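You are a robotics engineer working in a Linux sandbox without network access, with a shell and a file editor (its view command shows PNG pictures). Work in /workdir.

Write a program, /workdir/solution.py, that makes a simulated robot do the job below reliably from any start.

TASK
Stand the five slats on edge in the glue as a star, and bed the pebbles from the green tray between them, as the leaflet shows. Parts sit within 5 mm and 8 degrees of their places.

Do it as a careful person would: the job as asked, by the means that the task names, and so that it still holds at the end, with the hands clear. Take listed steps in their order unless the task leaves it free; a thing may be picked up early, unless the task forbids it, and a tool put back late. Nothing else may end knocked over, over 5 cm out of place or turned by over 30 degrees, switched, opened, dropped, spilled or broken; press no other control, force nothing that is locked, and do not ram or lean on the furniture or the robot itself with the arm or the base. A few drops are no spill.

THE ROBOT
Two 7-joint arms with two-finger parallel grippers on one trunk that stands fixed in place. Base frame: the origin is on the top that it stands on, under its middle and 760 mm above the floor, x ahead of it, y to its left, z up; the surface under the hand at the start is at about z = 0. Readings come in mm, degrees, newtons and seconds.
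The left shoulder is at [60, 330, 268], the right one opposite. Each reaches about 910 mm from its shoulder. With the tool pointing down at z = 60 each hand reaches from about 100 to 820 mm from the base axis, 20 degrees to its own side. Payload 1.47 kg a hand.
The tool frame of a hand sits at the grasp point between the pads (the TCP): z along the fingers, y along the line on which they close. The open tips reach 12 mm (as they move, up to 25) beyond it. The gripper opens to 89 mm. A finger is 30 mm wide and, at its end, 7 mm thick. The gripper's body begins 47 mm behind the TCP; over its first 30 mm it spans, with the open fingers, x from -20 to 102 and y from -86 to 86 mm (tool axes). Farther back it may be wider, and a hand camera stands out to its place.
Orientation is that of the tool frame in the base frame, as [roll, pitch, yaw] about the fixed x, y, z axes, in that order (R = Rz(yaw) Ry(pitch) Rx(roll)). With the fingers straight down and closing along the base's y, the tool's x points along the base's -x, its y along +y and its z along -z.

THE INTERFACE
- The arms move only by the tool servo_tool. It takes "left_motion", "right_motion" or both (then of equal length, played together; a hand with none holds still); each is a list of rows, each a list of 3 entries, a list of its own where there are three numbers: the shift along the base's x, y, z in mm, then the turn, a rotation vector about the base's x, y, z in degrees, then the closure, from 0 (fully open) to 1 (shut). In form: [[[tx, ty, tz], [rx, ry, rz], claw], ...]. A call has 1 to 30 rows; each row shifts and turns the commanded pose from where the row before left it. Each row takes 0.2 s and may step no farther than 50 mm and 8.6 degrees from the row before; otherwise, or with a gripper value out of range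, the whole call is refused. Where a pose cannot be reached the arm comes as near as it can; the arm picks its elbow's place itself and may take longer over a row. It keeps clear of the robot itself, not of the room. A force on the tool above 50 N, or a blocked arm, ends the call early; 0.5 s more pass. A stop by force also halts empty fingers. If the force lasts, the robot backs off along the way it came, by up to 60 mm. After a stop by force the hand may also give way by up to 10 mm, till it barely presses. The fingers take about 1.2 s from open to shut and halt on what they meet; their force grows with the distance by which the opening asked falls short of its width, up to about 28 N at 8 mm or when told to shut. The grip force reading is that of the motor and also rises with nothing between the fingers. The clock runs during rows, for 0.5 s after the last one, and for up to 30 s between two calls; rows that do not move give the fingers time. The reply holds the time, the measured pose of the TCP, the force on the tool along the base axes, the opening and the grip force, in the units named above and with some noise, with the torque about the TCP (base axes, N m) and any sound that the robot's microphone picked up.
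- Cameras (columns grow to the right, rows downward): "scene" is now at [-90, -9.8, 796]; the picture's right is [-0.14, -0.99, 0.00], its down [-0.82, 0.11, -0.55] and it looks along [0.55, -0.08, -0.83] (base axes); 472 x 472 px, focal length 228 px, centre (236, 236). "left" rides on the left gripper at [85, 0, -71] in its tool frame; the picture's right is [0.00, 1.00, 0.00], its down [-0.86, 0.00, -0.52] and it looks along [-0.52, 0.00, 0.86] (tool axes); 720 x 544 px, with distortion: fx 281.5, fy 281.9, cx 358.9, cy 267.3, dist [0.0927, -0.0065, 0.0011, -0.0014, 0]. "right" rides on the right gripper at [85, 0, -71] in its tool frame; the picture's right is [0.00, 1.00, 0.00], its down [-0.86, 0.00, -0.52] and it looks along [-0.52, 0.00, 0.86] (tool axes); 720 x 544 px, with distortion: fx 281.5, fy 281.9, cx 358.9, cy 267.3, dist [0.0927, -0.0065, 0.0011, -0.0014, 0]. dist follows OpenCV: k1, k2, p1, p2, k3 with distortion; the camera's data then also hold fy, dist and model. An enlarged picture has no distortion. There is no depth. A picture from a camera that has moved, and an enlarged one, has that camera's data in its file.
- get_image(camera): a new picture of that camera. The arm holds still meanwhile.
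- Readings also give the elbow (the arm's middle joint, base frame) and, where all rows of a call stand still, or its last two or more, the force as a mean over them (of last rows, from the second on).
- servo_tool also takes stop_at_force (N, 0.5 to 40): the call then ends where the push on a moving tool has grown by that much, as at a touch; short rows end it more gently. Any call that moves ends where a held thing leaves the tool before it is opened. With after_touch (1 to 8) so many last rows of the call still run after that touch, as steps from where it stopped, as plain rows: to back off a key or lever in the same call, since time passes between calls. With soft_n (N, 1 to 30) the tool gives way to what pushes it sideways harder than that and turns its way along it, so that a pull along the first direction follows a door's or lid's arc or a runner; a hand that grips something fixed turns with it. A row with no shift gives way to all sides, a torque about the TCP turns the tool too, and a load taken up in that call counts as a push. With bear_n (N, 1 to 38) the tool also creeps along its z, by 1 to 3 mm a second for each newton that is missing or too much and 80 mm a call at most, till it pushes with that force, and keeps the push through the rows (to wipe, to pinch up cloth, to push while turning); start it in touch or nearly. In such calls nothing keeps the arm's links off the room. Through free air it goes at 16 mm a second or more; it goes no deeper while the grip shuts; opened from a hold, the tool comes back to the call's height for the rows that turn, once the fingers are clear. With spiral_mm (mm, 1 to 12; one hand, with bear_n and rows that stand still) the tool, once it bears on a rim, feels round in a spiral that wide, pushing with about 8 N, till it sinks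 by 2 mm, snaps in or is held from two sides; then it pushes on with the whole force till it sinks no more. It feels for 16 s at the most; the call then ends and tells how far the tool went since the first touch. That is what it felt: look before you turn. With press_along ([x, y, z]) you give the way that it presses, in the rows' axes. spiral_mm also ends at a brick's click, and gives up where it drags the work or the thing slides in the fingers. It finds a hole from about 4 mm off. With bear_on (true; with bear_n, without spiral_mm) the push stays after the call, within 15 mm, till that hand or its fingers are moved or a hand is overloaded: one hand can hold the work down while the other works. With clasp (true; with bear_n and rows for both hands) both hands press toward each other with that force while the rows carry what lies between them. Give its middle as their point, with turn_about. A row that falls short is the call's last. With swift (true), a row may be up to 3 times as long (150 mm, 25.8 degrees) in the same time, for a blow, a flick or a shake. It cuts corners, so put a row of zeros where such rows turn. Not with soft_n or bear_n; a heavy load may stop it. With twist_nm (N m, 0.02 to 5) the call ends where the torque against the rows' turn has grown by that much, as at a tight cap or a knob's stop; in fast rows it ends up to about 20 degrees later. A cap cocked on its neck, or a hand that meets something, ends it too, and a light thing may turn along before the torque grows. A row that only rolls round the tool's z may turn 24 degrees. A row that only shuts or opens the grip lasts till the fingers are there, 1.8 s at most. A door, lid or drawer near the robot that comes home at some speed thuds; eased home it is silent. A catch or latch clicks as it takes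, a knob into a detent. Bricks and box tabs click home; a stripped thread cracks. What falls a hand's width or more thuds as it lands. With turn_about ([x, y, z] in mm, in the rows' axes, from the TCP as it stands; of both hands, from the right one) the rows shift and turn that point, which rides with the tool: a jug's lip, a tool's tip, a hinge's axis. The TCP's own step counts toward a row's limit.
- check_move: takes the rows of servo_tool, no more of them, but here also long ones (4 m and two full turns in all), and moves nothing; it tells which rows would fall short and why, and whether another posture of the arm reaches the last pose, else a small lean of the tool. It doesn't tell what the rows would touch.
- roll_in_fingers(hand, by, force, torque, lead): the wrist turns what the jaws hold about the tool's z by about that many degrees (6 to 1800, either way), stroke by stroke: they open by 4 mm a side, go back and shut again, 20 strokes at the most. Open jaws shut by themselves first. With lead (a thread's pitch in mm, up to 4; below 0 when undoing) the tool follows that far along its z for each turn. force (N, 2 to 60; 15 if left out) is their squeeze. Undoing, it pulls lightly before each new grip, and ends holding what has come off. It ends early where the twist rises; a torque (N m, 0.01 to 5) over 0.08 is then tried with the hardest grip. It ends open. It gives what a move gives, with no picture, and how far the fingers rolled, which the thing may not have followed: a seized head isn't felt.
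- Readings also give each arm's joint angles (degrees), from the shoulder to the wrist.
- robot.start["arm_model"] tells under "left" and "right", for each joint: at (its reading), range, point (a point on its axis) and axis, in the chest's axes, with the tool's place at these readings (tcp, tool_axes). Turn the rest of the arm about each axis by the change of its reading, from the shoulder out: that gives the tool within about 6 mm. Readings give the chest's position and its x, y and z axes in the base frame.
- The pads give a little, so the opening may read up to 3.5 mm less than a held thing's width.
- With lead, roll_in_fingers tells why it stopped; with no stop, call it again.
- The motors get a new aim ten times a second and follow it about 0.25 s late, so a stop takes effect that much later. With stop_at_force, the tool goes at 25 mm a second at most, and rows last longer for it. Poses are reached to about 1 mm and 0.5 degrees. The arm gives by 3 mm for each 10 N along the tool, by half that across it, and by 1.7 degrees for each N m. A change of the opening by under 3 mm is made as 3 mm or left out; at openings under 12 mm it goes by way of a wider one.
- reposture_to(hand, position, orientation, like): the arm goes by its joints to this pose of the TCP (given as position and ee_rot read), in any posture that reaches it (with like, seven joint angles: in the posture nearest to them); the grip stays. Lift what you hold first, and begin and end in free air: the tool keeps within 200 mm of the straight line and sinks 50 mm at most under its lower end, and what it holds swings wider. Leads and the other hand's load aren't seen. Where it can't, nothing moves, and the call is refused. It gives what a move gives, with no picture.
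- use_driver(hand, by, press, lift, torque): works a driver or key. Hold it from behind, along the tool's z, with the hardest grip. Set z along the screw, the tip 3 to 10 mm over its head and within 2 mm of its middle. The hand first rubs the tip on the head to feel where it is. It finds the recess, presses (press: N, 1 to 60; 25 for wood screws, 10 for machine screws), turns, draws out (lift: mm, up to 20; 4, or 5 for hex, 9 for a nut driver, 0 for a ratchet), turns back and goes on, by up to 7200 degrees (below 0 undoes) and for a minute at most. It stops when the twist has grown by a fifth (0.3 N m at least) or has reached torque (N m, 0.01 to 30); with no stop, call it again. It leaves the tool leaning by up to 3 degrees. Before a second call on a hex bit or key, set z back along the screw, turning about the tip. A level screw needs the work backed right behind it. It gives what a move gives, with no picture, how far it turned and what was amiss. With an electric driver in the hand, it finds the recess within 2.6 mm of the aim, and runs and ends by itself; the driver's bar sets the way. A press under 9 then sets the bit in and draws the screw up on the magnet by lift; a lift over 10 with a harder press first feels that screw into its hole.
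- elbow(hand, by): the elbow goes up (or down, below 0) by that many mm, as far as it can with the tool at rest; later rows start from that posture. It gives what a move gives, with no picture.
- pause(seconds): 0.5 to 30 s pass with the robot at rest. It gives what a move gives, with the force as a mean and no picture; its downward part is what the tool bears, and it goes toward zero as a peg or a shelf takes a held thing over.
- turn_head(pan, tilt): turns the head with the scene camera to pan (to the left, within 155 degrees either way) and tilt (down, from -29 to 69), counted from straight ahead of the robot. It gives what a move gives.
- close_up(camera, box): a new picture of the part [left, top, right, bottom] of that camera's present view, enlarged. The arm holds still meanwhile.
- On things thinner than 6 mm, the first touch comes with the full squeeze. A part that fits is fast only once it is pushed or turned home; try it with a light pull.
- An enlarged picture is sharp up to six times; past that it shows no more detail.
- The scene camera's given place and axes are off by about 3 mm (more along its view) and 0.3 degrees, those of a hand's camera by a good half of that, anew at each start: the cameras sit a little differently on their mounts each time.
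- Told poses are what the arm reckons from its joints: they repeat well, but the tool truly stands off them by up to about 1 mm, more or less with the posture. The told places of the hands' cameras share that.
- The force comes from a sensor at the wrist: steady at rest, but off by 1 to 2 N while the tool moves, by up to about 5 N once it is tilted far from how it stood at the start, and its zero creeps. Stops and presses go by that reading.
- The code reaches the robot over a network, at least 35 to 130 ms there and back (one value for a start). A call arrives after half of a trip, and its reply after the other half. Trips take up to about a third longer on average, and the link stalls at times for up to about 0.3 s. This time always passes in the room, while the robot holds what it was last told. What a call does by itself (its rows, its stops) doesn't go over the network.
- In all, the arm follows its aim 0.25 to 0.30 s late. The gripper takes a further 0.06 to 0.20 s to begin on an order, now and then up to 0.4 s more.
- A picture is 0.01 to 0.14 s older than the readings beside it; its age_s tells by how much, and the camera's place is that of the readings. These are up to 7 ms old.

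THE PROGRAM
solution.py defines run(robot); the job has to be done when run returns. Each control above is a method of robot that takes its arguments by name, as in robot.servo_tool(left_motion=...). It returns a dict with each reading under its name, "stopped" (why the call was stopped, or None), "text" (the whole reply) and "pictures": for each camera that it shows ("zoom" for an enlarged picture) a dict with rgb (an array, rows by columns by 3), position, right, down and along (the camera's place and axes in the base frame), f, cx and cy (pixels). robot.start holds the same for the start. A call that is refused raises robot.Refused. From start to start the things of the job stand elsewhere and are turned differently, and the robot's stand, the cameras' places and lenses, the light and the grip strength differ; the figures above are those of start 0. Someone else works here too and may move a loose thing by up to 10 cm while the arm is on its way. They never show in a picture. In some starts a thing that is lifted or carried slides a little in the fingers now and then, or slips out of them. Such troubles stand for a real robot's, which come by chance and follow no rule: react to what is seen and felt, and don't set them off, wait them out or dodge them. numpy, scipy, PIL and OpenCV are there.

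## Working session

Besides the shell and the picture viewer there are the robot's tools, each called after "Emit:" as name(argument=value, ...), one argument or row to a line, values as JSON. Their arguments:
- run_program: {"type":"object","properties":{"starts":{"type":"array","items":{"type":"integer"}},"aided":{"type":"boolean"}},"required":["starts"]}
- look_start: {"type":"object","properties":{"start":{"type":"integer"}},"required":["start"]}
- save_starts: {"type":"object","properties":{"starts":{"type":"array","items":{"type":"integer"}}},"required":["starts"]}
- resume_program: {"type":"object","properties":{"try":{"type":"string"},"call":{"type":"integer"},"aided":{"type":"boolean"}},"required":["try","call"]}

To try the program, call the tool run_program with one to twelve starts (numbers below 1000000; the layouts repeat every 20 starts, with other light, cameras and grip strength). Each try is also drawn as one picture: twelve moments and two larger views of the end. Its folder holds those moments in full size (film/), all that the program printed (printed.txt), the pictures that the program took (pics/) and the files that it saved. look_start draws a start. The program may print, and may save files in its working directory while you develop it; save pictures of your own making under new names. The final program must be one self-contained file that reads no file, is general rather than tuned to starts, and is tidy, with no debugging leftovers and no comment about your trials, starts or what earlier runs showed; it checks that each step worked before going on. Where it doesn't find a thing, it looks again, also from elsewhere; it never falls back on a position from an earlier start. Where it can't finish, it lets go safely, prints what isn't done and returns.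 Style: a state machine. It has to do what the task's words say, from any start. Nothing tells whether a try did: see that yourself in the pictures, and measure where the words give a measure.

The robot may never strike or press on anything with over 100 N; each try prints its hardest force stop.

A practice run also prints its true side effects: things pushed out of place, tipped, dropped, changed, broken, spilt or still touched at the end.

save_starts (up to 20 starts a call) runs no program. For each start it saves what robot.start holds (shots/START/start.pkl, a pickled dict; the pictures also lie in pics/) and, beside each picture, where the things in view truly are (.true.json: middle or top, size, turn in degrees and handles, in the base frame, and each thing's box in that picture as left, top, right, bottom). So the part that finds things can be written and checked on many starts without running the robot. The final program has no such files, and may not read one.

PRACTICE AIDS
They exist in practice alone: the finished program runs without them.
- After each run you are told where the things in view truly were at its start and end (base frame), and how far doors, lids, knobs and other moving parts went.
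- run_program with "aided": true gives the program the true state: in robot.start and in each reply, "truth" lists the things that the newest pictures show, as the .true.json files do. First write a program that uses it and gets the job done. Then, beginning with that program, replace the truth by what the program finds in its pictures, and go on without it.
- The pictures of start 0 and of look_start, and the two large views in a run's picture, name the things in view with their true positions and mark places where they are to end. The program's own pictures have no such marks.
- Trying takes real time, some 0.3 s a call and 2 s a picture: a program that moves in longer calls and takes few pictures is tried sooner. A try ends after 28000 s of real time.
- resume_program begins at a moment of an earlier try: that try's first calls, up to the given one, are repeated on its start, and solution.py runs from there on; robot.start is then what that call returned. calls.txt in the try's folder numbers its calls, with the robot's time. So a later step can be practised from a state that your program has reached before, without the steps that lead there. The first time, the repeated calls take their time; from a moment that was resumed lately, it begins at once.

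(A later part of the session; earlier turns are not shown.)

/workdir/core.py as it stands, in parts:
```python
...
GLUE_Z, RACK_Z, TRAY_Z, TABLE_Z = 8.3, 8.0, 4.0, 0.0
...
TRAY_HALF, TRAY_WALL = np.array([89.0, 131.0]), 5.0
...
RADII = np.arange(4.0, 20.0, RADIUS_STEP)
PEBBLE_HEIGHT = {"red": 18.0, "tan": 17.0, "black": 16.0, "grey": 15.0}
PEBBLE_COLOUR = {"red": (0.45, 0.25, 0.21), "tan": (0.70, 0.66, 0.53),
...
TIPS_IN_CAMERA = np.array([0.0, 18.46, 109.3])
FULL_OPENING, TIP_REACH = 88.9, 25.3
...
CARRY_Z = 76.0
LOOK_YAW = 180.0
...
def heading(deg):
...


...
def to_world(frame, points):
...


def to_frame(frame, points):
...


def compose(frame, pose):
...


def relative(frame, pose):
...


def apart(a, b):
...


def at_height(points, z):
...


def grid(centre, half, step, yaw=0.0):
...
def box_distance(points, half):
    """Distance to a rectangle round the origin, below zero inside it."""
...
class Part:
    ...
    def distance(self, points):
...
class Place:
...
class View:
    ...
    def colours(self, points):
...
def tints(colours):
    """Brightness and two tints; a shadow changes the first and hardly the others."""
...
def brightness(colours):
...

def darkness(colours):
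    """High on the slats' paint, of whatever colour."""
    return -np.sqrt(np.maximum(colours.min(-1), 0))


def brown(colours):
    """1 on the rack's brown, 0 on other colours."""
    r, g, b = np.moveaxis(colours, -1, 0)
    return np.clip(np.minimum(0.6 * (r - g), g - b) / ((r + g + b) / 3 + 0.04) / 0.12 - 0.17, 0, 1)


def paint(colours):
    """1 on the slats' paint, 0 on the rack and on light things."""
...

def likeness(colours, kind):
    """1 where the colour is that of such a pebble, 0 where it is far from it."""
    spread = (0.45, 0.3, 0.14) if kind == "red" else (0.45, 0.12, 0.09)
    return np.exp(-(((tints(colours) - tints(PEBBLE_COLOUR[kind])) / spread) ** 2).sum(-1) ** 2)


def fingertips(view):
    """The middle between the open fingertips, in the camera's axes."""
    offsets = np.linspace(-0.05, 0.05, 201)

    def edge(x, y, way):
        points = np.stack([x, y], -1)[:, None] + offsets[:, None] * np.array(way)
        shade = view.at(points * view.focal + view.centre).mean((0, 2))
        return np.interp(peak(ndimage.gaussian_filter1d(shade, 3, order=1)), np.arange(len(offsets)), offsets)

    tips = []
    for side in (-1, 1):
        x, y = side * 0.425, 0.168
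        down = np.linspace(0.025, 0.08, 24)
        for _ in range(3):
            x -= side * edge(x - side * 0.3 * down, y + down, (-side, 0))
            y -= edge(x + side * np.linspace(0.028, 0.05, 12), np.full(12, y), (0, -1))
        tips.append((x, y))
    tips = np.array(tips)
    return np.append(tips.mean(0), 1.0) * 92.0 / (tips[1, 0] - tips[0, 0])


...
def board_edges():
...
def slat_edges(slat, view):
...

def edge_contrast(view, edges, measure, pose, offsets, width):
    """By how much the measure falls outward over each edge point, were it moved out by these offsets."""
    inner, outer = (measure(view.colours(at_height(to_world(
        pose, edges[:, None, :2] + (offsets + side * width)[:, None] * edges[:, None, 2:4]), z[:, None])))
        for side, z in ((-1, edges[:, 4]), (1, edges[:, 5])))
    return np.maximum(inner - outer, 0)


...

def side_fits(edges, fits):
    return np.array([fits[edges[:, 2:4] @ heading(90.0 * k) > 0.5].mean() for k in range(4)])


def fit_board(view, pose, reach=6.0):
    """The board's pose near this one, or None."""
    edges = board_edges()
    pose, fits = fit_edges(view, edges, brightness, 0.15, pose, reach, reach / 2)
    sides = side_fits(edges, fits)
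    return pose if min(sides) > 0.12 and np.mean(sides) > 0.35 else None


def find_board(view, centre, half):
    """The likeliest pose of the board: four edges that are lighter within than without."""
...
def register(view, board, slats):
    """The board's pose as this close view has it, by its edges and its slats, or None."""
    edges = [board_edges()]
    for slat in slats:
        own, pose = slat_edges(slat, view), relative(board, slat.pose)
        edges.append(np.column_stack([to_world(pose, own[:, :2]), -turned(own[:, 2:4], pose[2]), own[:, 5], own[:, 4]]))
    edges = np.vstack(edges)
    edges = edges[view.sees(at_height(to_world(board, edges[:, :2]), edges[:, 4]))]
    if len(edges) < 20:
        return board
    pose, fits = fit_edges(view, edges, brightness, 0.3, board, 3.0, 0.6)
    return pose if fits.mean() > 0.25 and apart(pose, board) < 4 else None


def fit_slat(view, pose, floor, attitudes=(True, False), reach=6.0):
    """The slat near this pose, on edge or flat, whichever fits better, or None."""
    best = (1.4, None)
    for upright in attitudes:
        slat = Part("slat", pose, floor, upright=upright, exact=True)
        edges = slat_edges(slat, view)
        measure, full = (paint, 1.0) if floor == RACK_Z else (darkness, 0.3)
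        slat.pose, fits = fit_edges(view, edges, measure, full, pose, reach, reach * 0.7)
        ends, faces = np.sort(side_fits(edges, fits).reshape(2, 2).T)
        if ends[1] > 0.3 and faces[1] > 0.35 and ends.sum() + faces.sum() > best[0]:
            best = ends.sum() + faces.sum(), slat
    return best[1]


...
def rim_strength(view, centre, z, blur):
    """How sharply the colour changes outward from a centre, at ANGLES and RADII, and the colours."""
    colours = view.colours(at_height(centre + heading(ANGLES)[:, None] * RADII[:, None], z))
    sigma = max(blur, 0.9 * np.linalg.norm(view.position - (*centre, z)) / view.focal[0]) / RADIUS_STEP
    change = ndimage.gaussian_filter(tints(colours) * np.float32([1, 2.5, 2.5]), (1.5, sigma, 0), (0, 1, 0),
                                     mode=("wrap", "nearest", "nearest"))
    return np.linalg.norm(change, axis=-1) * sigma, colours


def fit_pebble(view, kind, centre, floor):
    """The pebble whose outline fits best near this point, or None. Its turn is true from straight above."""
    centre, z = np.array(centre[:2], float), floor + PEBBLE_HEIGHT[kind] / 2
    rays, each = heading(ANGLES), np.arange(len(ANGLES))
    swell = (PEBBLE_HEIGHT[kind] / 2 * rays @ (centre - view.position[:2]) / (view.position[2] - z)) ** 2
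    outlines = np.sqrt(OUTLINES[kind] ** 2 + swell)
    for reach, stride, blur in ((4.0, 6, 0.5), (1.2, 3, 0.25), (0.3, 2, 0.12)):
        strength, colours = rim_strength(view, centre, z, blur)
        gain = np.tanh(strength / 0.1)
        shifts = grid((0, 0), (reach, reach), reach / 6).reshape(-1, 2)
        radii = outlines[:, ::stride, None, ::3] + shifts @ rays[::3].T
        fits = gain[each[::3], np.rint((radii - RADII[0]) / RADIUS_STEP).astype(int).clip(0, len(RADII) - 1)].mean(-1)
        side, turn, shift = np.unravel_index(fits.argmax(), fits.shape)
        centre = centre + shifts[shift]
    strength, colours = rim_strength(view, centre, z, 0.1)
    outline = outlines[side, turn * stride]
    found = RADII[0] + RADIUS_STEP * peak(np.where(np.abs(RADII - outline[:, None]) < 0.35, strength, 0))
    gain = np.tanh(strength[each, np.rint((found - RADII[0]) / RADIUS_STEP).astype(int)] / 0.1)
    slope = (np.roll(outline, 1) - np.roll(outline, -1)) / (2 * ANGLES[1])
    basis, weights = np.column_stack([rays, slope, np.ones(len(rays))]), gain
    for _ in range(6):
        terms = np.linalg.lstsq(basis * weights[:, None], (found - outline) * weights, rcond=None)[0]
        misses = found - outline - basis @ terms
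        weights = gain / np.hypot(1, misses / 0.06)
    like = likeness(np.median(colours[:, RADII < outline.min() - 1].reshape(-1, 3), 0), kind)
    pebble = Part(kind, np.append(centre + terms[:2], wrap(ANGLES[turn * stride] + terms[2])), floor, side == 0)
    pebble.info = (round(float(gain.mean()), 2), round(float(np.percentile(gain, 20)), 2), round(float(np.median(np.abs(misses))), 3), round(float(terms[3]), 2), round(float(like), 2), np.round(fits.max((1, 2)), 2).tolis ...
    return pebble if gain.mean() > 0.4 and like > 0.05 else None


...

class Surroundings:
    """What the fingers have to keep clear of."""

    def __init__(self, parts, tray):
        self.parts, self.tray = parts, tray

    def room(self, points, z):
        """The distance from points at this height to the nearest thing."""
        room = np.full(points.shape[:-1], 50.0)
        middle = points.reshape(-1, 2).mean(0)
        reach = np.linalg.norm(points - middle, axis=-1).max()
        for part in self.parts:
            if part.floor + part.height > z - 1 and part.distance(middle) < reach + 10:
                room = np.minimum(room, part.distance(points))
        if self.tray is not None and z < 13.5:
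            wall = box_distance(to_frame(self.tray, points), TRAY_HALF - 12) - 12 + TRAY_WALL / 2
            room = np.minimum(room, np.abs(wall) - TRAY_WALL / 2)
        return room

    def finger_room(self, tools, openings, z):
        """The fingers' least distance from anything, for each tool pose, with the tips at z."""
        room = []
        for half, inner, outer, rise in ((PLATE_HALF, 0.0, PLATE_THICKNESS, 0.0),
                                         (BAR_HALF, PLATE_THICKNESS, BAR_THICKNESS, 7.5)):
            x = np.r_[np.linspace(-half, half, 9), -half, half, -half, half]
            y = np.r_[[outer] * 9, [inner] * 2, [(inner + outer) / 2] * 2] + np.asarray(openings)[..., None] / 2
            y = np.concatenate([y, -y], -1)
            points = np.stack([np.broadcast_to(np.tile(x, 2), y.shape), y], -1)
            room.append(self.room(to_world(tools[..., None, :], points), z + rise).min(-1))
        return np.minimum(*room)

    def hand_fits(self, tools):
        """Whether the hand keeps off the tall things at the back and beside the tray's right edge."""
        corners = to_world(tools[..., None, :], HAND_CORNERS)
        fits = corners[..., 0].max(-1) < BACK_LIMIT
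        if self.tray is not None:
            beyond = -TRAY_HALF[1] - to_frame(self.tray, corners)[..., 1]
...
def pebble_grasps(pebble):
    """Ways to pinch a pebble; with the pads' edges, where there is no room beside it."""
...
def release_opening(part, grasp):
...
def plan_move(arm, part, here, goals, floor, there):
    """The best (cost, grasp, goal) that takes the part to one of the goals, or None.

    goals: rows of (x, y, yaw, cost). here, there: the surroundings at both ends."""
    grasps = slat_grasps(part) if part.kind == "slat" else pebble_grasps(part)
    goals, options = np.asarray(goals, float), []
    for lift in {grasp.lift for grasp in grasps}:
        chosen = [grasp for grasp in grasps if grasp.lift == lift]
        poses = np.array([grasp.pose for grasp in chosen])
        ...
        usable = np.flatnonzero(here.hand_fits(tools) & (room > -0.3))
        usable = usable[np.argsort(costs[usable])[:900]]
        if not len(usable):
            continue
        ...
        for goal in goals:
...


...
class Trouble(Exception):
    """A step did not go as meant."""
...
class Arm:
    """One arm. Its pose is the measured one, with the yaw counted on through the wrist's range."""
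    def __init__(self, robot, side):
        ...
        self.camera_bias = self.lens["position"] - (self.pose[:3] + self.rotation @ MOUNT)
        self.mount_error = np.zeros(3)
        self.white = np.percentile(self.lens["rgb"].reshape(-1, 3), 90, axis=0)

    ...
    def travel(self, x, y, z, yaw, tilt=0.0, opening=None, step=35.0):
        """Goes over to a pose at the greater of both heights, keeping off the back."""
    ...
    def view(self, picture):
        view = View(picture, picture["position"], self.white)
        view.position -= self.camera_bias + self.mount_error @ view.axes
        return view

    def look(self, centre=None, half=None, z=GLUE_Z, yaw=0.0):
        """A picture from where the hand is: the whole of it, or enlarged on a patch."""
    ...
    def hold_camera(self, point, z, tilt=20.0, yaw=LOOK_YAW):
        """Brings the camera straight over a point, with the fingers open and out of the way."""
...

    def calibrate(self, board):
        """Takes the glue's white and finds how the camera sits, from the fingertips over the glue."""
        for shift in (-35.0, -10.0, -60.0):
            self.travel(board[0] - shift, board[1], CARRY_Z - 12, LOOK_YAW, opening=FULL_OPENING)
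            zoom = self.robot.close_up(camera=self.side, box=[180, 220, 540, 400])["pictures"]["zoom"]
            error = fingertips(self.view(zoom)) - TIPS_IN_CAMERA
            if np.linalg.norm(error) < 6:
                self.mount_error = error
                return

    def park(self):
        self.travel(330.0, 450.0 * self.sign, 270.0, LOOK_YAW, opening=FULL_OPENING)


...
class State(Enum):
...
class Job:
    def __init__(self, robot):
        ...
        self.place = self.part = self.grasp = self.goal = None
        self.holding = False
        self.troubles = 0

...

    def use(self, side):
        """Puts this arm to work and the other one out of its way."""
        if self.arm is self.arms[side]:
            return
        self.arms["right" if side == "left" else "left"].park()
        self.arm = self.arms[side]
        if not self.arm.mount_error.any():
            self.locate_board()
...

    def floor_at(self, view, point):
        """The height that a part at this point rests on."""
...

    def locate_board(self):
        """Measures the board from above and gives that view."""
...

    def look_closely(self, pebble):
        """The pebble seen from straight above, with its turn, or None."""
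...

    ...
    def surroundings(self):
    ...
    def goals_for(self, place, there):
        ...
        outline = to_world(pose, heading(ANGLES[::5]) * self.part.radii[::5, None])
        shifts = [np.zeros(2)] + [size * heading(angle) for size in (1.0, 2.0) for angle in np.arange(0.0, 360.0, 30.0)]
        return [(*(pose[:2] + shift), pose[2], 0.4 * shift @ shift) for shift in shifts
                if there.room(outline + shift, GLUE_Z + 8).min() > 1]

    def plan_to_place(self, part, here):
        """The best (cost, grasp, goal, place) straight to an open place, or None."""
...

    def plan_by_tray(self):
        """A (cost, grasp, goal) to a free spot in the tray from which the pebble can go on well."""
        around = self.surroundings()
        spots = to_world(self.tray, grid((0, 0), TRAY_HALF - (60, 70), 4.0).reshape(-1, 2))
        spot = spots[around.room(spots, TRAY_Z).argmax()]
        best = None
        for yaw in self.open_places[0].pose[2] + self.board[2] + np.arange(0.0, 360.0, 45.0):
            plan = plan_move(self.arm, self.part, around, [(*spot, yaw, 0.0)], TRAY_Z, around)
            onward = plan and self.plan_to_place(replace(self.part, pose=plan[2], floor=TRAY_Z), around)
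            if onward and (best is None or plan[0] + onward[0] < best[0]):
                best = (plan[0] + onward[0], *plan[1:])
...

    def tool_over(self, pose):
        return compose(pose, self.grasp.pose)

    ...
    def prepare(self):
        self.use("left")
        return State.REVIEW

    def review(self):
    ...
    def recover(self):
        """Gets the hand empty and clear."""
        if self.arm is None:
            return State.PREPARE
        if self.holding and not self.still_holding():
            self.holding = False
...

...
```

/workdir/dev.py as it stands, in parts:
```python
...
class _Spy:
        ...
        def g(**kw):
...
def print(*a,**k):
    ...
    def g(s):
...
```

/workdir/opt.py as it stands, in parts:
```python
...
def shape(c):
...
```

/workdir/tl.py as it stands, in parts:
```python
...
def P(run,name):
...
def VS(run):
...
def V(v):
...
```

View /workdir/tmp/a.png

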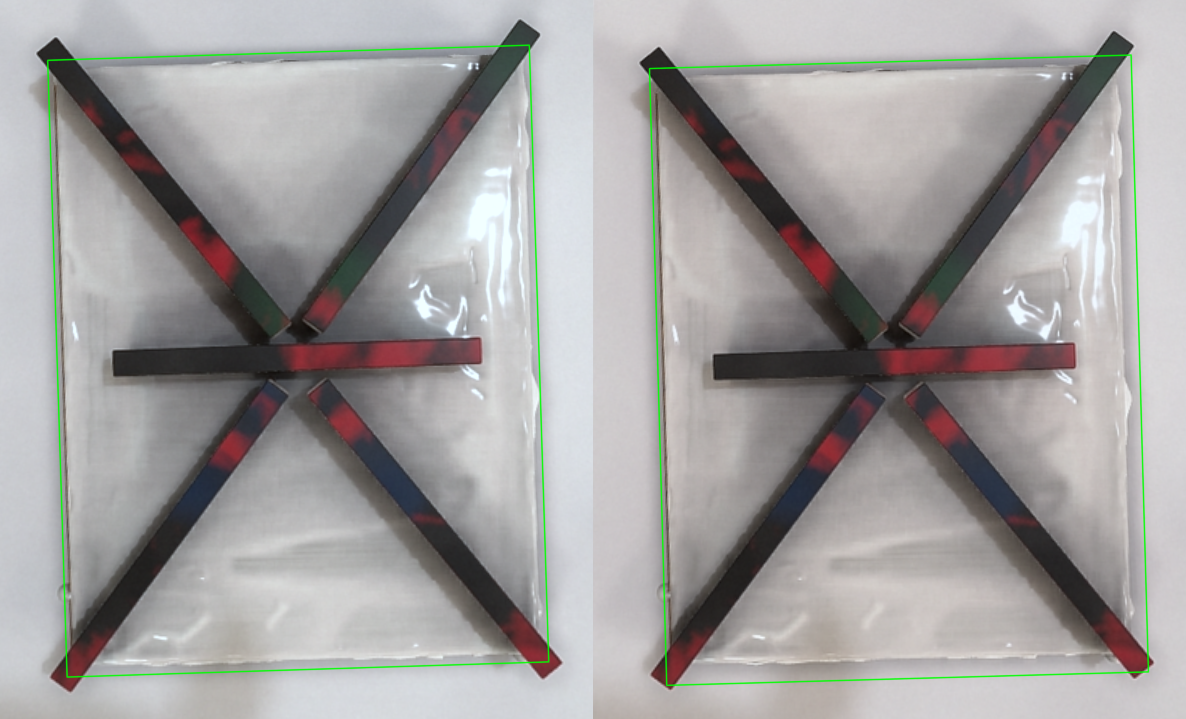

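```bash
cd /workdir; grep -h mount runs/013_start*/log.txt runs/011*/log.txt; python3 - <<'EOF'
s=open('core.py').read()

# ---- edge measures
old=s[s.index("def darkness(colours):"):s.index("def brown(colours):")]
s=s.replace(old,'')
s=s.replace('''def likeness(colours, kind):''','''def glue_edge(inner, outer):
    """How much two neighbouring colours look like the glue's edge, from 0 to 1."""
    return np.tanh(np.maximum(brightness(inner) - brightness(outer), 0) / 0.15)


def slat_edge(inner, outer):
    """The same for a slat's edge: paint within, a lighter or brown ground without, or any sharp change."""
    darker = (np.sqrt(np.abs(outer.min(-1))) - np.sqrt(np.abs(inner.min(-1)))) / 0.25
    browner = np.minimum(paint(inner), brown(outer))
    change = np.linalg.norm((tints(inner) - tints(outer)) * TINT_WEIGHTS, axis=-1) / 0.5
    return 0.6 * np.tanh(np.maximum(darker, 1.5 * browner).clip(0)) + 0.4 * np.tanh(change)


def likeness(colours, kind):''')
s=s.replace("tints(colours) * np.float32([1, 2.5, 2.5])","tints(colours) * TINT_WEIGHTS")
s=s.replace("PEBBLE_HEIGHT = {","TINT_WEIGHTS = np.float32([1, 2.5, 2.5])\nPEBBLE_HEIGHT = {")
old=s[s.index("def edge_contrast(view"):s.index("def side_fits(")]
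new='''def edge_fits(view, edges, measure, pose, offsets, width):
    """How well each edge point would fit, were it moved out by these offsets."""
    return measure(*(view.colours(at_height(to_world(
        pose, edges[:, None, :2] + (offsets + side * width)[:, None] * edges[:, None, 2:4]), z[:, None]))
        for side, z in ((-1, edges[:, 4]), (1, edges[:, 5]))))


def fit_edges(view, edges, measure, pose, reach, turn):
    """The pose near this one at which the edges fit best, and how well each point does."""
    cube = np.stack(np.meshgrid(*[np.linspace(-1, 1, 15)] * 3, indexing="ij"), -1).reshape(-1, 3)
    levers = np.vstack([edges[:, 2:4].T, np.radians(edges[:, 0] * edges[:, 3] - edges[:, 1] * edges[:, 2])])
    for span in (reach, reach, 0.8):
        moves = cube * (span, span, turn * span / reach)
        steps = np.rint(moves @ levers / 0.1).astype(int)
        offsets = np.arange(steps.min(), steps.max() + 1) * 0.1
        table = edge_fits(view, edges, measure, pose, offsets, max(0.5, span / 6))
        fits = table[np.arange(len(edges)), steps - steps.min()].mean(-1)
        pose = compose(pose, moves[fits >= fits.max() - 0.003].mean(0))
    return pose, edge_fits(view, edges, measure, pose, np.zeros(1), 1.0)[:, 0]


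'''
s=s.replace(old,new)
s=s.replace("fit_edges(view, edges, brightness, 0.15, pose, reach, reach / 2)","fit_edges(view, edges, glue_edge, pose, reach, reach / 2)")
s=s.replace("fit_edges(view, edges, brightness, 0.3, board, 3.0, 0.6)","fit_edges(view, edges, glue_edge, board, 3.0, 0.6)")
s=s.replace('''        measure, full = (paint, 1.0) if floor == RACK_Z else (darkness, 0.3)
        slat.pose, fits = fit_edges(view, edges, measure, full, pose, reach, reach * 0.7)
        ends, faces = np.sort(side_fits(edges, fits).reshape(2, 2).T)
''','''        slat.pose, fits = fit_edges(view, edges, slat_edge, pose, reach, reach * 0.7)
        ends, faces = np.sort(side_fits(edges, fits).reshape(2, 2).T)
        slat.info = (np.round(ends, 2), np.round(faces, 2))
''')
open('core.py','w').write(s)
EOF
cat > t5.py <<'EOF'
from tl import *
import core as c, time
np.set_printoptions(linewidth=200,precision=2,suppress=True)
for run in sys.argv[1:]:
  vs=VS(run); seen=set()
  for v in vs:
    if v['side']!='left' or v['state'] not in('pick','find'): continue
    key=(v['state'],len(v['ctx']['on_board']),tuple(np.round(v['pose'][:2]/20)))
    if key in seen: continue
    seen.add(key)
    view=V(v)
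    T=[t for t in v['truth'] if 'slat' in t['name'] and t['centre'][1]>60]
    if v['state']=='pick': T=sorted(T,key=lambda t:c.apart(t['centre'],v['pose']))[:1]
    elif len(T)<5: continue
    for t in T:
        pose=np.array([*t['centre'][:2],t['yaw']+90]); o=[]
        for up in (True,False):
            s=c.Part('slat',pose+(1.5,-1.5,1),c.RACK_Z,upright=up); e=c.slat_edges(s,view)
            p,f=c.fit_edges(view,e,c.slat_edge,s.pose,6 if v['state']=='find' else 3,3)
            o.append(f"{c.relative(pose,p).round(1)} {c.side_fits(e,f)}")
        print(run,v['name'],v['state'],*o)
EOF
python3 t5.py 011 013_start3 013_start4 013_start5
```

```text
      mount left [0.38, 0.1, 0.71] bias [0.6, -0.7, -0.2]
      mount right [-0.0, -0.87, -0.93] bias [-1.0, -1.6, 0.0]
      mount left [-0.89, -0.96, 0.67] bias [-0.2, 0.8, 0.0]
      mount left [1.13, 0.74, 0.17] bias [0.6, -0.0, -0.3]
      mount left [-2.03, -0.16, 0.66] bias [-0.2, 1.1, -0.2]
      mount right [2.67, -0.07, -0.84] bias [1.8, 0.5, 0.0]
011 015_zoom find [ 0.8 -0.9 -0. ] [0.91 0.9  0.88 0.93] [-6.6  5.2 -0.5] [0.22 0.76 0.84 0.51]
011 015_zoom find [ 0.5 -0.9 -0.3] [0.94 0.89 0.77 0.89] [-6.6 -5.8 -0.1] [0.09 0.9  0.88 0.1 ]
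011 015_zoom find [ 0.8 -1.1  0.1] [0.94 0.93 0.87 0.7 ] [-6.9 -7.2 -0. ] [0.18 0.93 0.88 0.1 ]
011 015_zoom find [ 0.8 -1.4 -0.5] [0.9  0.94 0.86 0.57] [ 1.4 -9.5 -0.3] [0.4  0.94 0.2  0.22]
011 015_zoom find [ 0.6 -1.3 -0.3] [0.87 0.94 0.6  0.63] [ 1.6  1.9 -0.3] [0.62 0.68 0.39 0.61]
011 018_zoom pick [-0.1 -1.  -0.5] [0.96 0.93 0.93 0.93] [ 1.   0.1 -1.5] [0.56 0.4  0.62 0.09]
011 043_zoom pick [ 0.2 -0.7 -0.3] [0.97 0.93 0.8  0.94] [ 0.9 -7.3 -0.2] [0.57 0.93 0.27 0.16]
011 070_zoom pick [ 0.5 -1.  -0.4] [0.94 0.92 0.97 0.93] [-0.3 -6.8 -0.2] [0.47 0.91 0.51 0.2 ]
011 095_zoom pick [ 0.6 -0.9 -0.5] [0.94 0.9  0.98 0.92] [-0.6 -6.7 -0.4] [0.23 0.89 0.61 0.19]
011 123_zoom pick [-0.4 -0.7 -0.5] [0.96 0.93 0.93 0.93] [ 0.5 -7.1 -0. ] [0.58 0.92 0.48 0.25]
013_start3 016_zoom find [-0.7  0.  -0.2] [0.93 0.92 0.91 0.93] [ 7.6 -3.8 -0.2] [0.82 0.91 0.16 0.13]
013_start3 016_zoom find [-0.5 -0.2 -0.2] [0.94 0.91 0.87 0.89] [ 7.9 -5.9 -0.4] [0.82 0.91 0.21 0.08]
013_start3 016_zoom find [ 0.1 -0.8 -0.2] [0.94 0.94 0.89 0.86] [-8.  -7.6  0.2] [0.19 0.93 0.9  0.06]
013_start3 016_zoom find [-0.7 -0.3 -0.3] [0.94 0.94 0.85 0.66] [ 0.8  3.9 -0.4] [0.54 0.38 0.37 0.62]
013_start3 016_zoom find [-0.2 -0.5 -0.2] [0.89 0.93 0.63 0.65] [ 0.9  2.1 -0.2] [0.6  0.83 0.42 0.65]
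013_start3 019_zoom pick [-0.5  0.2 -0.3] [0.96 0.94 0.93 0.93] [ 0.6 -6.  -0.3] [0.57 0.94 0.46 0.13]
013_start3 045_zoom pick [-0.8  0.  -0.4] [0.97 0.93 0.77 0.94] [ 0.3 -6.2 -0.3] [0.5  0.94 0.29 0.13]
013_start3 072_zoom pick [ 0.3 -0.3 -0.3] [0.92 0.88 0.97 0.94] [-1.  -6.4 -0.3] [0.46 0.86 0.64 0.2 ]
013_start3 097_zoom pick [ 0.   0.  -0.3] [0.94 0.86 0.97 0.92] [-1.2 -6.5 -0.4] [0.25 0.85 0.62 0.13]
013_start3 123_zoom pick [-0.  -0.4 -0.1] [0.96 0.94 0.93 0.94] [ 0.7 -6.5 -0.2] [0.5  0.94 0.48 0.12]
013_start4 021_zoom find [ 0.9 -0.5  0. ] [0.92 0.9  0.9  0.93] [-5.9 -3.8  0.1] [0.23 0.9  0.91 0.09]
013_start4 021_zoom find [ 0.3 -0.2 -0.2] [0.94 0.89 0.63 0.89] [-6.1 -5.2 -0.2] [0.1  0.91 0.89 0.07]
013_start4 021_zoom find [ 0.7 -0.  -0.2] [0.94 0.92 0.88 0.9 ] [-6.5 -6.4  0.1] [0.17 0.91 0.91 0.05]
013_start4 021_zoom find [ 1.8 -0.1 -0.6] [0.76 0.94 0.86 0.73] [-5.8 -8.7 -0.3] [0.22 0.94 0.9  0.2 ]
013_start4 021_zoom find [ 0.8 -0.5 -0.1] [0.65 0.93 0.92 0.74] [-6.1 -7.  -0.3] [0.03 0.58 0.91 0.78]
013_start4 024_zoom pick [ 0.1 -0.4 -0.2] [0.95 0.93 0.93 0.92] [ 1.4  5.1 -1.2] [0.58 0.12 0.4  0.84]
013_start4 051_zoom pick [ 1.  -0.6 -0.1] [0.95 0.93 0.82 0.93] [1.9 2.1 1. ] [0.61 0.31 0.26 0.21]
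013_start4 082_zoom pick [ 0.4  0.4 -0. ] [0.9  0.87 0.97 0.92] [-1.  -5.7  0. ] [0.39 0.86 0.64 0.11]
013_start4 108_zoom pick [ 0.6  0.3 -0.1] [0.94 0.76 0.93 0.84] [-0.3 -5.7 -0.1] [0.21 0.73 0.49 0.12]
013_start4 138_zoom pick [ 1.2 -0.2  0. ] [0.92 0.79 0.95 0.85] [ 0.3 -6.3  0. ] [0.32 0.76 0.45 0.12]
013_start5 016_zoom find [0.4 0.2 0.4] [0.93 0.91 0.9  0.93] [ 8.2 -4.   0.6] [0.81 0.93 0.14 0.11]
013_start5 016_zoom find [0.1 0.4 0.1] [0.94 0.9  0.9  0.89] [ 7.9 -5.5  0.1] [0.81 0.94 0.2  0.09]
013_start5 016_zoom find [ 0.2 -0.2 -0.1] [0.94 0.94 0.88 0.87] [ 7.7 -7.3  0.6] [0.74 0.94 0.18 0.13]
013_start5 016_zoom find [1.3 0.3 0.1] [0.78 0.94 0.89 0.65] [-0.1  4.4  0.2] [0.27 0.39 0.46 0.65]
013_start5 016_zoom find [0.4 0.4 0.2] [0.6  0.94 0.91 0.68] [-1.   2.8  0.3] [0.34 0.82 0.58 0.68]
013_start5 019_zoom pick [-0.6  0.5  0.1] [0.93 0.93 0.93 0.92] [ 0.2 -5.8  0.2] [0.45 0.93 0.43 0.21]
013_start5 045_zoom pick [ 0.5 -0.1  0.1] [0.94 0.73 0.85 0.81] [-0.3 -6.3  0.1] [0.25 0.71 0.36 0.16]
013_start5 071_zoom pick [-0.4 -0.2  0.1] [0.89 0.65 0.91 0.63] [-1.4 -6.4  0.2] [0.44 0.62 0.41 0.15]
```

```bash
cd /workdir; cat > t3.py <<'EOF'
from tl import *
import core as c, time
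np.set_printoptions(linewidth=200,precision=2,suppress=True)
vs=VS('013_start4')
for v in vs[28:60]:
    if v['state']!='review' or abs(v['pose'][2]-214)>3 or c.apart(v['pose'],(302,-46))>5: continue
    view=V(v); b=v['ctx']['board']; e=c.board_edges(); z0=view.position[2]; out=[]
    for dz in range(-4,16,2):
        view.position[2]=z0+dz
        p,f=c.fit_edges(view,e,c.glue_edge,b,6,3); out.append(f.mean())
    pic=P(v['run'],v['name'])
    print(v['name'],v['side'],v['pose'],v['given'],v['position'],pic['f'],pic.get('age_s'),np.array(out))
for s in ('left','right'):
    p=P('013_start4','000_'+s); print({k:v for k,v in p.items() if k!='rgb'})
EOF
python3 t3.py
```

```text
157_zoom left [302.2 -46.7 215.3 180.   19.6] [358.6 -45.9 310.4] [357.99 -47.59 311.25] 616.2 0.044 [0.42 0.54 0.73 0.72 0.46 0.46 0.44 0.5  0.55 0.52]
165_zoom right [303.2 -45.5 214.8 180.1  20.1] [360.7 -44.8 310.3] [358.58 -45.18 310.25] 620.1 0.021 [0.41 0.42 0.42 0.46 0.71 0.78 0.62 0.45 0.45 0.47]
187_zoom right [302.8 -46.3 213.7 179.9  20.2] [360.5 -45.9 309.3] [358.38 -46.28 309.25] 617.7 0.02 [0.41 0.42 0.41 0.45 0.7  0.77 0.7  0.47 0.45 0.46]
208_zoom right [302.3 -46.5 214.6 180.1  20.1] [359.7 -45.6 310.2] [357.58 -45.98 310.15] 615.6 0.025 [0.42 0.42 0.42 0.45 0.72 0.78 0.62 0.46 0.44 0.47]
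229_zoom right [302.7 -46.2 214.6 179.9  20.1] [360.3 -45.9 310.2] [358.18 -46.28 310.15] 617.9 0.028 [0.4  0.42 0.41 0.46 0.7  0.77 0.5  0.44 0.43 0.47]
{'position': array([298.8,  77.3, 392. ]), 'right': array([ 0.,  1., -0.]), 'down': array([ 0.86, -0.  ,  0.52]), 'along': array([ 0.52, -0.  , -0.86]), 'f': 281.5, 'cx': 358.9, 'cy': 267.3, 'fy': 281.9, 'dist': array([ 0.09, -0.01,  0.  , -0.  ,  0.  ]), 'model': 'radial', 'age_s': 0.015}
{'position': array([ 298.4, -261.2,  404.4]), 'right': array([-0.,  1., -0.]), 'down': array([0.85, 0.  , 0.52]), 'along': array([ 0.52, -0.  , -0.85]), 'f': 281.5, 'cx': 358.9, 'cy': 267.3, 'fy': 281.9, 'dist': array([ 0.09, -0.01,  0.  , -0.  ,  0.  ]), 'model': 'radial', 'age_s': 0.028}
```

```bash
cd /workdir; python3 - <<'EOF'
s=open('core.py').read()
s=s.replace("offsets = np.linspace(-0.05, 0.05, 201)","offsets = np.linspace(-0.07, 0.07, 281)")

old=s[s.index("    def calibrate(self, board):"):s.index("    def park(self):")]
new='''    def calibrate(self, board):
        """Finds how the camera sits on the hand, from the fingertips seen against the glue."""
        errors = []
        for shift in (50.0, 35.0, 20.0):
            self.travel(board[0] + shift, board[1], CARRY_Z, LOOK_YAW, opening=FULL_OPENING)
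            zoom = self.robot.close_up(camera=self.side, box=[180, 220, 540, 400])["pictures"]["zoom"]
            errors.append(fingertips(self.view(zoom)) - TIPS_IN_CAMERA)
        error = np.median(errors, 0)
        if np.linalg.norm(error) > 12:
            raise Trouble(f"the {self.side} camera does not show the fingertips where they belong")
        self.mount_error = error

'''
s=s.replace(old,new)

old=s[s.index("    def use(self, side):"):s.index("    def floor_at(self")]
new='''    def use(self, side):
        """Puts this arm to work and the other one out of its way."""
        if self.arm is not self.arms[side]:
            self.arms["right" if side == "left" else "left"].park()
            self.arm = self.arms[side]

'''
s=s.replace(old,new)

old=s[s.index("    def locate_board(self):"):s.index("    def look_closely(self")]
new='''    def board_guesses(self):
        """Where the board may be: where it was, then as it shows from high up."""
        if self.board is not None:
            yield self.board
        for lookout in ((360, 0), (330, -130), (330, 130), (400, 0)):
            self.arm.hold_camera(lookout, 430.0)
            yield find_board(self.arm.look(), np.array([360.0, lookout[1]]), (130, 200))

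    def locate_board(self):
        """Measures the board from above and gives that view."""
        for guess in self.board_guesses():
            if self.arm.mount_error is None:
                self.arm.calibrate(guess)
            self.arm.hold_camera(guess, 310.0)
            view = self.arm.look(guess, (125, 125))
            board = fit_board(view, guess)
            if board is not None:
                for part in self.on_board:
                    part.pose = compose(board, relative(self.board, part.pose))
                self.board = board
                return view
        raise Trouble("the glued board is not to be seen")

'''
s=s.replace(old,new)
s=s.replace("self.mount_error = np.zeros(3)","self.mount_error = None")
s=s.replace('''        view.position -= self.camera_bias + self.mount_error @ view.axes
''','''        view.position -= self.camera_bias + (0 if self.mount_error is None else self.mount_error @ view.axes)
''')
s=s.replace('''        self.use("left")
        return State.REVIEW
''','''        """Tunes both hands' cameras on the bare glue."""
        for side in ("right", "left"):
            self.use(side)
            glue = self.locate_board().colours(at_height(grid(self.board, (80, 60), 3.0, self.board[2]), GLUE_Z))
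            self.arm.white = self.arm.white * np.median(glue, (0, 1))
        self.prepared = True
        return State.REVIEW
''')
s=s.replace("        self.holding = False\n        self.troubles = 0","        self.prepared = self.holding = False\n        self.troubles = 0")
s=s.replace('''        if self.arm is None:
            return State.PREPARE
''','''        if not self.prepared:
            return State.PREPARE
''')

# ---- planner: distance fields
old=s[s.index("class Surroundings:"):s.index("    def finger_room(self")]
new='''class Surroundings:
    """What the fingers have to keep clear of."""

    def __init__(self, parts, tray):
        self.parts, self.tray = parts, tray
        self.maps = {}

    def distances(self, points, z):
        """The distance from points at this height to the nearest thing."""
        room = np.full(points.shape[:-1], 50.0)
        middle = points.reshape(-1, 2).mean(0)
        reach = np.linalg.norm(points - middle, axis=-1).max()
        for part in self.parts:
            if part.floor + part.height > z - 1 and part.distance(middle) < reach:
                room = np.minimum(room, part.distance(points))
        if self.tray is not None and z < 13.5:
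            wall = box_distance(to_frame(self.tray, points), TRAY_HALF - 12) - 12 + TRAY_WALL / 2
            room = np.minimum(room, np.abs(wall) - TRAY_WALL / 2)
        return room

    def room(self, points, z):
        """The same for many points close together, read from a map."""
        centre = np.round(points.reshape(-1, 2)[::7].mean(0) / 20) * 20
        if (*centre, z) not in self.maps:
            self.maps[(*centre, z)] = self.distances(grid(centre, (80, 80), 0.8), z)
        cells = np.moveaxis((points - centre + 80) / 0.8, -1, 0)
        return ndimage.map_coordinates(self.maps[(*centre, z)], cells, order=1, mode="nearest")

'''
s=s.replace(old,new)
old=s[s.index("    def plan_by_tray(self):"):s.index("    def tool_over(self")]
new='''    def plan_by_tray(self):
        """A (cost, grasp, goal) to a free spot in the tray, with the cost of the move on from there."""
        around = self.surroundings()
        spots = to_world(self.tray, grid((0, 0), TRAY_HALF - (70, 70), 4.0).reshape(-1, 2))
        pose = np.append(spots[around.distances(spots, TRAY_Z).argmax()], self.part.pose[2])
        plan = plan_move(self.arm, self.part, around, [(*pose, 0.0)], TRAY_Z, around)
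        onward = plan and self.plan_to_place(replace(self.part, pose=pose, floor=TRAY_Z), around)
        return onward and (plan[0] + onward[0], *plan[1:])

'''
s=s.replace(old,new)
s=s.replace('''        shifts = [np.zeros(2)] + [size * heading(angle) for size in (1.0, 2.0) for angle in np.arange(0.0, 360.0, 30.0)]
''','''        shifts = [np.zeros(2)] + [size * heading(angle) for size in (1.1, 2.2) for angle in np.arange(0.0, 360.0, 30.0)]
''')
s=s.replace("0.4 * shift @ shift)","0.3 * shift @ shift)")
s=s.replace("return pebble if gain.mean() > 0.4 and like > 0.05 else None","return pebble if gain.mean() > 0.55 and like > 0.02 else None")
s=s.replace('''        usable = usable[np.argsort(costs[usable])[:900]]
''','')
open('core.py','w').write(s)
EOF
cat > t6.py <<'EOF'
from tl import *
import core as c, time
np.set_printoptions(linewidth=200,precision=2,suppress=True)
for run in ('011','013_start3','013_start4','013_start5'):
    for v in VS(run):
        if abs(v['pose'][2]-64)<2: print(run,v['name'],v['side'],c.fingertips(V(v))-c.TIPS_IN_CAMERA)
class A:
    sign=-1
    bearing=c.Arm.bearing; strain=c.Arm.strain
j=c.Job.__new__(c.Job); j.arm=A(); j.board=np.array([357.5,-46,1.6]); j.tray=np.array([450,-302,0.]); j.off_board=[]
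j.places=[c.Place(step,kind,np.array(pose)) for step,(kind,poses) in enumerate(c.LEAFLET) for pose in poses]
j.on_board=[]
for pl in j.places:
    if pl.kind=='slat':
        j.on_board.append(c.Part('slat',c.compose(j.board,pl.pose+np.append(np.sign(pl.pose[:2])*c.SLAT_EASE,0)),c.GLUE_Z)); continue
    j.part=c.Part(pl.kind,np.array([450,-300,0.]),4.0); j.open_places=[pl]
    t=time.time(); cost,g,goal,_=j.plan_to_place(j.part,j.surroundings()); t=time.time()-t
    room=j.surroundings().finger_room(c.compose(goal,g.pose),c.release_opening(j.part,g),c.GLUE_Z+g.lift)
    print(pl.kind,pl.pose,'cost %.1f'%cost,g.pose,'w %.1f gc %.1f'%(g.width,g.cost),'shift',c.relative(j.board,goal)[:2]-pl.pose[:2],'room %.1f'%room,'%.1fs'%t,len(c.pebble_grasps(j.part)))
    j.on_board.append(c.Part(pl.kind,goal,c.GLUE_Z))
EOF
python3 t6.py
```

```text
011 010_zoom left [-2.03 -0.16  0.66]
011 258_zoom right [ 2.67 -0.07 -0.84]
013_start3 011_zoom left [0.38 0.1  0.71]
013_start3 150_zoom right [-0.   -0.87 -0.93]
013_start4 016_zoom left [-0.89 -0.96  0.67]
013_start5 011_zoom left [1.13 0.74 0.17]
red [42.6  0.   0. ] cost 1.2 [ 12.    -0.49 180.  ] w 24.1 gc 1.1 shift [0. 0.] room 1.2 0.4s 2336
red [-42.6   0.    0. ] cost 1.3 [-12.    -0.49 180.  ] w 24.1 gc 1.3 shift [-0. -0.] room 1.2 0.4s 2336
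tan [  75.2   19.8 -110. ] cost 0.2 [ 0.19  7.01 85.  ] w 28.9 gc 0.2 shift [0. 0.] room 1.6 0.5s 2324
tan [-75.2  19.8 -70. ] cost 0.1 [ -0.76  -3.95 265.  ] w 28.9 gc 0.1 shift [-0. -0.] room 1.6 0.5s 2324
tan [ 75.2 -19.8 -70. ] cost 1.3 [  0.04   0.23 170.  ] w 23.5 gc 0.2 shift [0.97 0.52] room 0.6 0.4s 2324
tan [ -75.2  -19.8 -110. ] cost 1.4 [  0.11  -0.4  195.  ] w 24.9 gc 0.6 shift [-0.94  0.58] room 0.9 0.5s 2324
black [  20.3   42.6 -104.5] cost 5.8 [-14.9    1.75 175.  ] w 20.9 gc 2.8 shift [0.97 0.52] room -0.1 0.4s 2200
black [-20.3  42.6 -75.5] cost 5.0 [-16.76  -2.83 190.  ] w 19.8 gc 4.1 shift [-0.52  0.97] room 0.8 0.4s 2200
black [ 20.3 -42.6 -75.5] cost 3.5 [ 16.91   1.77 185.  ] w 20.9 gc 2.1 shift [ 1.1  -0.03] room 0.5 0.5s 2200
black [ -20.3  -42.6 -104.5] cost 4.7 [ 16.98  -0.97 535.  ] w 20.8 gc 2.8 shift [-2.2   0.06] room 0.8 0.6s 2200
grey [  45.5   60.8 -144.5] cost 1.1 [ -6.46  -7.64 230.  ] w 21.8 gc 0.7 shift [-0.52  0.97] room 1.4 0.4s 2484
grey [-45.5  60.8 -35.5] cost 1.1 [ -6.37   7.71 130.  ] w 22.8 gc 0.6 shift [0.58 0.94] room 1.1 0.6s 2484
grey [ 45.5 -60.8 -35.5] cost 0.8 [  6.13 -10.32 300.  ] w 23.0 gc 0.7 shift [-0. -0.] room 1.2 0.5s 2484
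grey [ -45.5  -60.8 -144.5] cost 0.7 [ 6.91  9.81 55.  ] w 22.0 gc 0.7 shift [ 0. -0.] room 2.4 0.6s 2484
```

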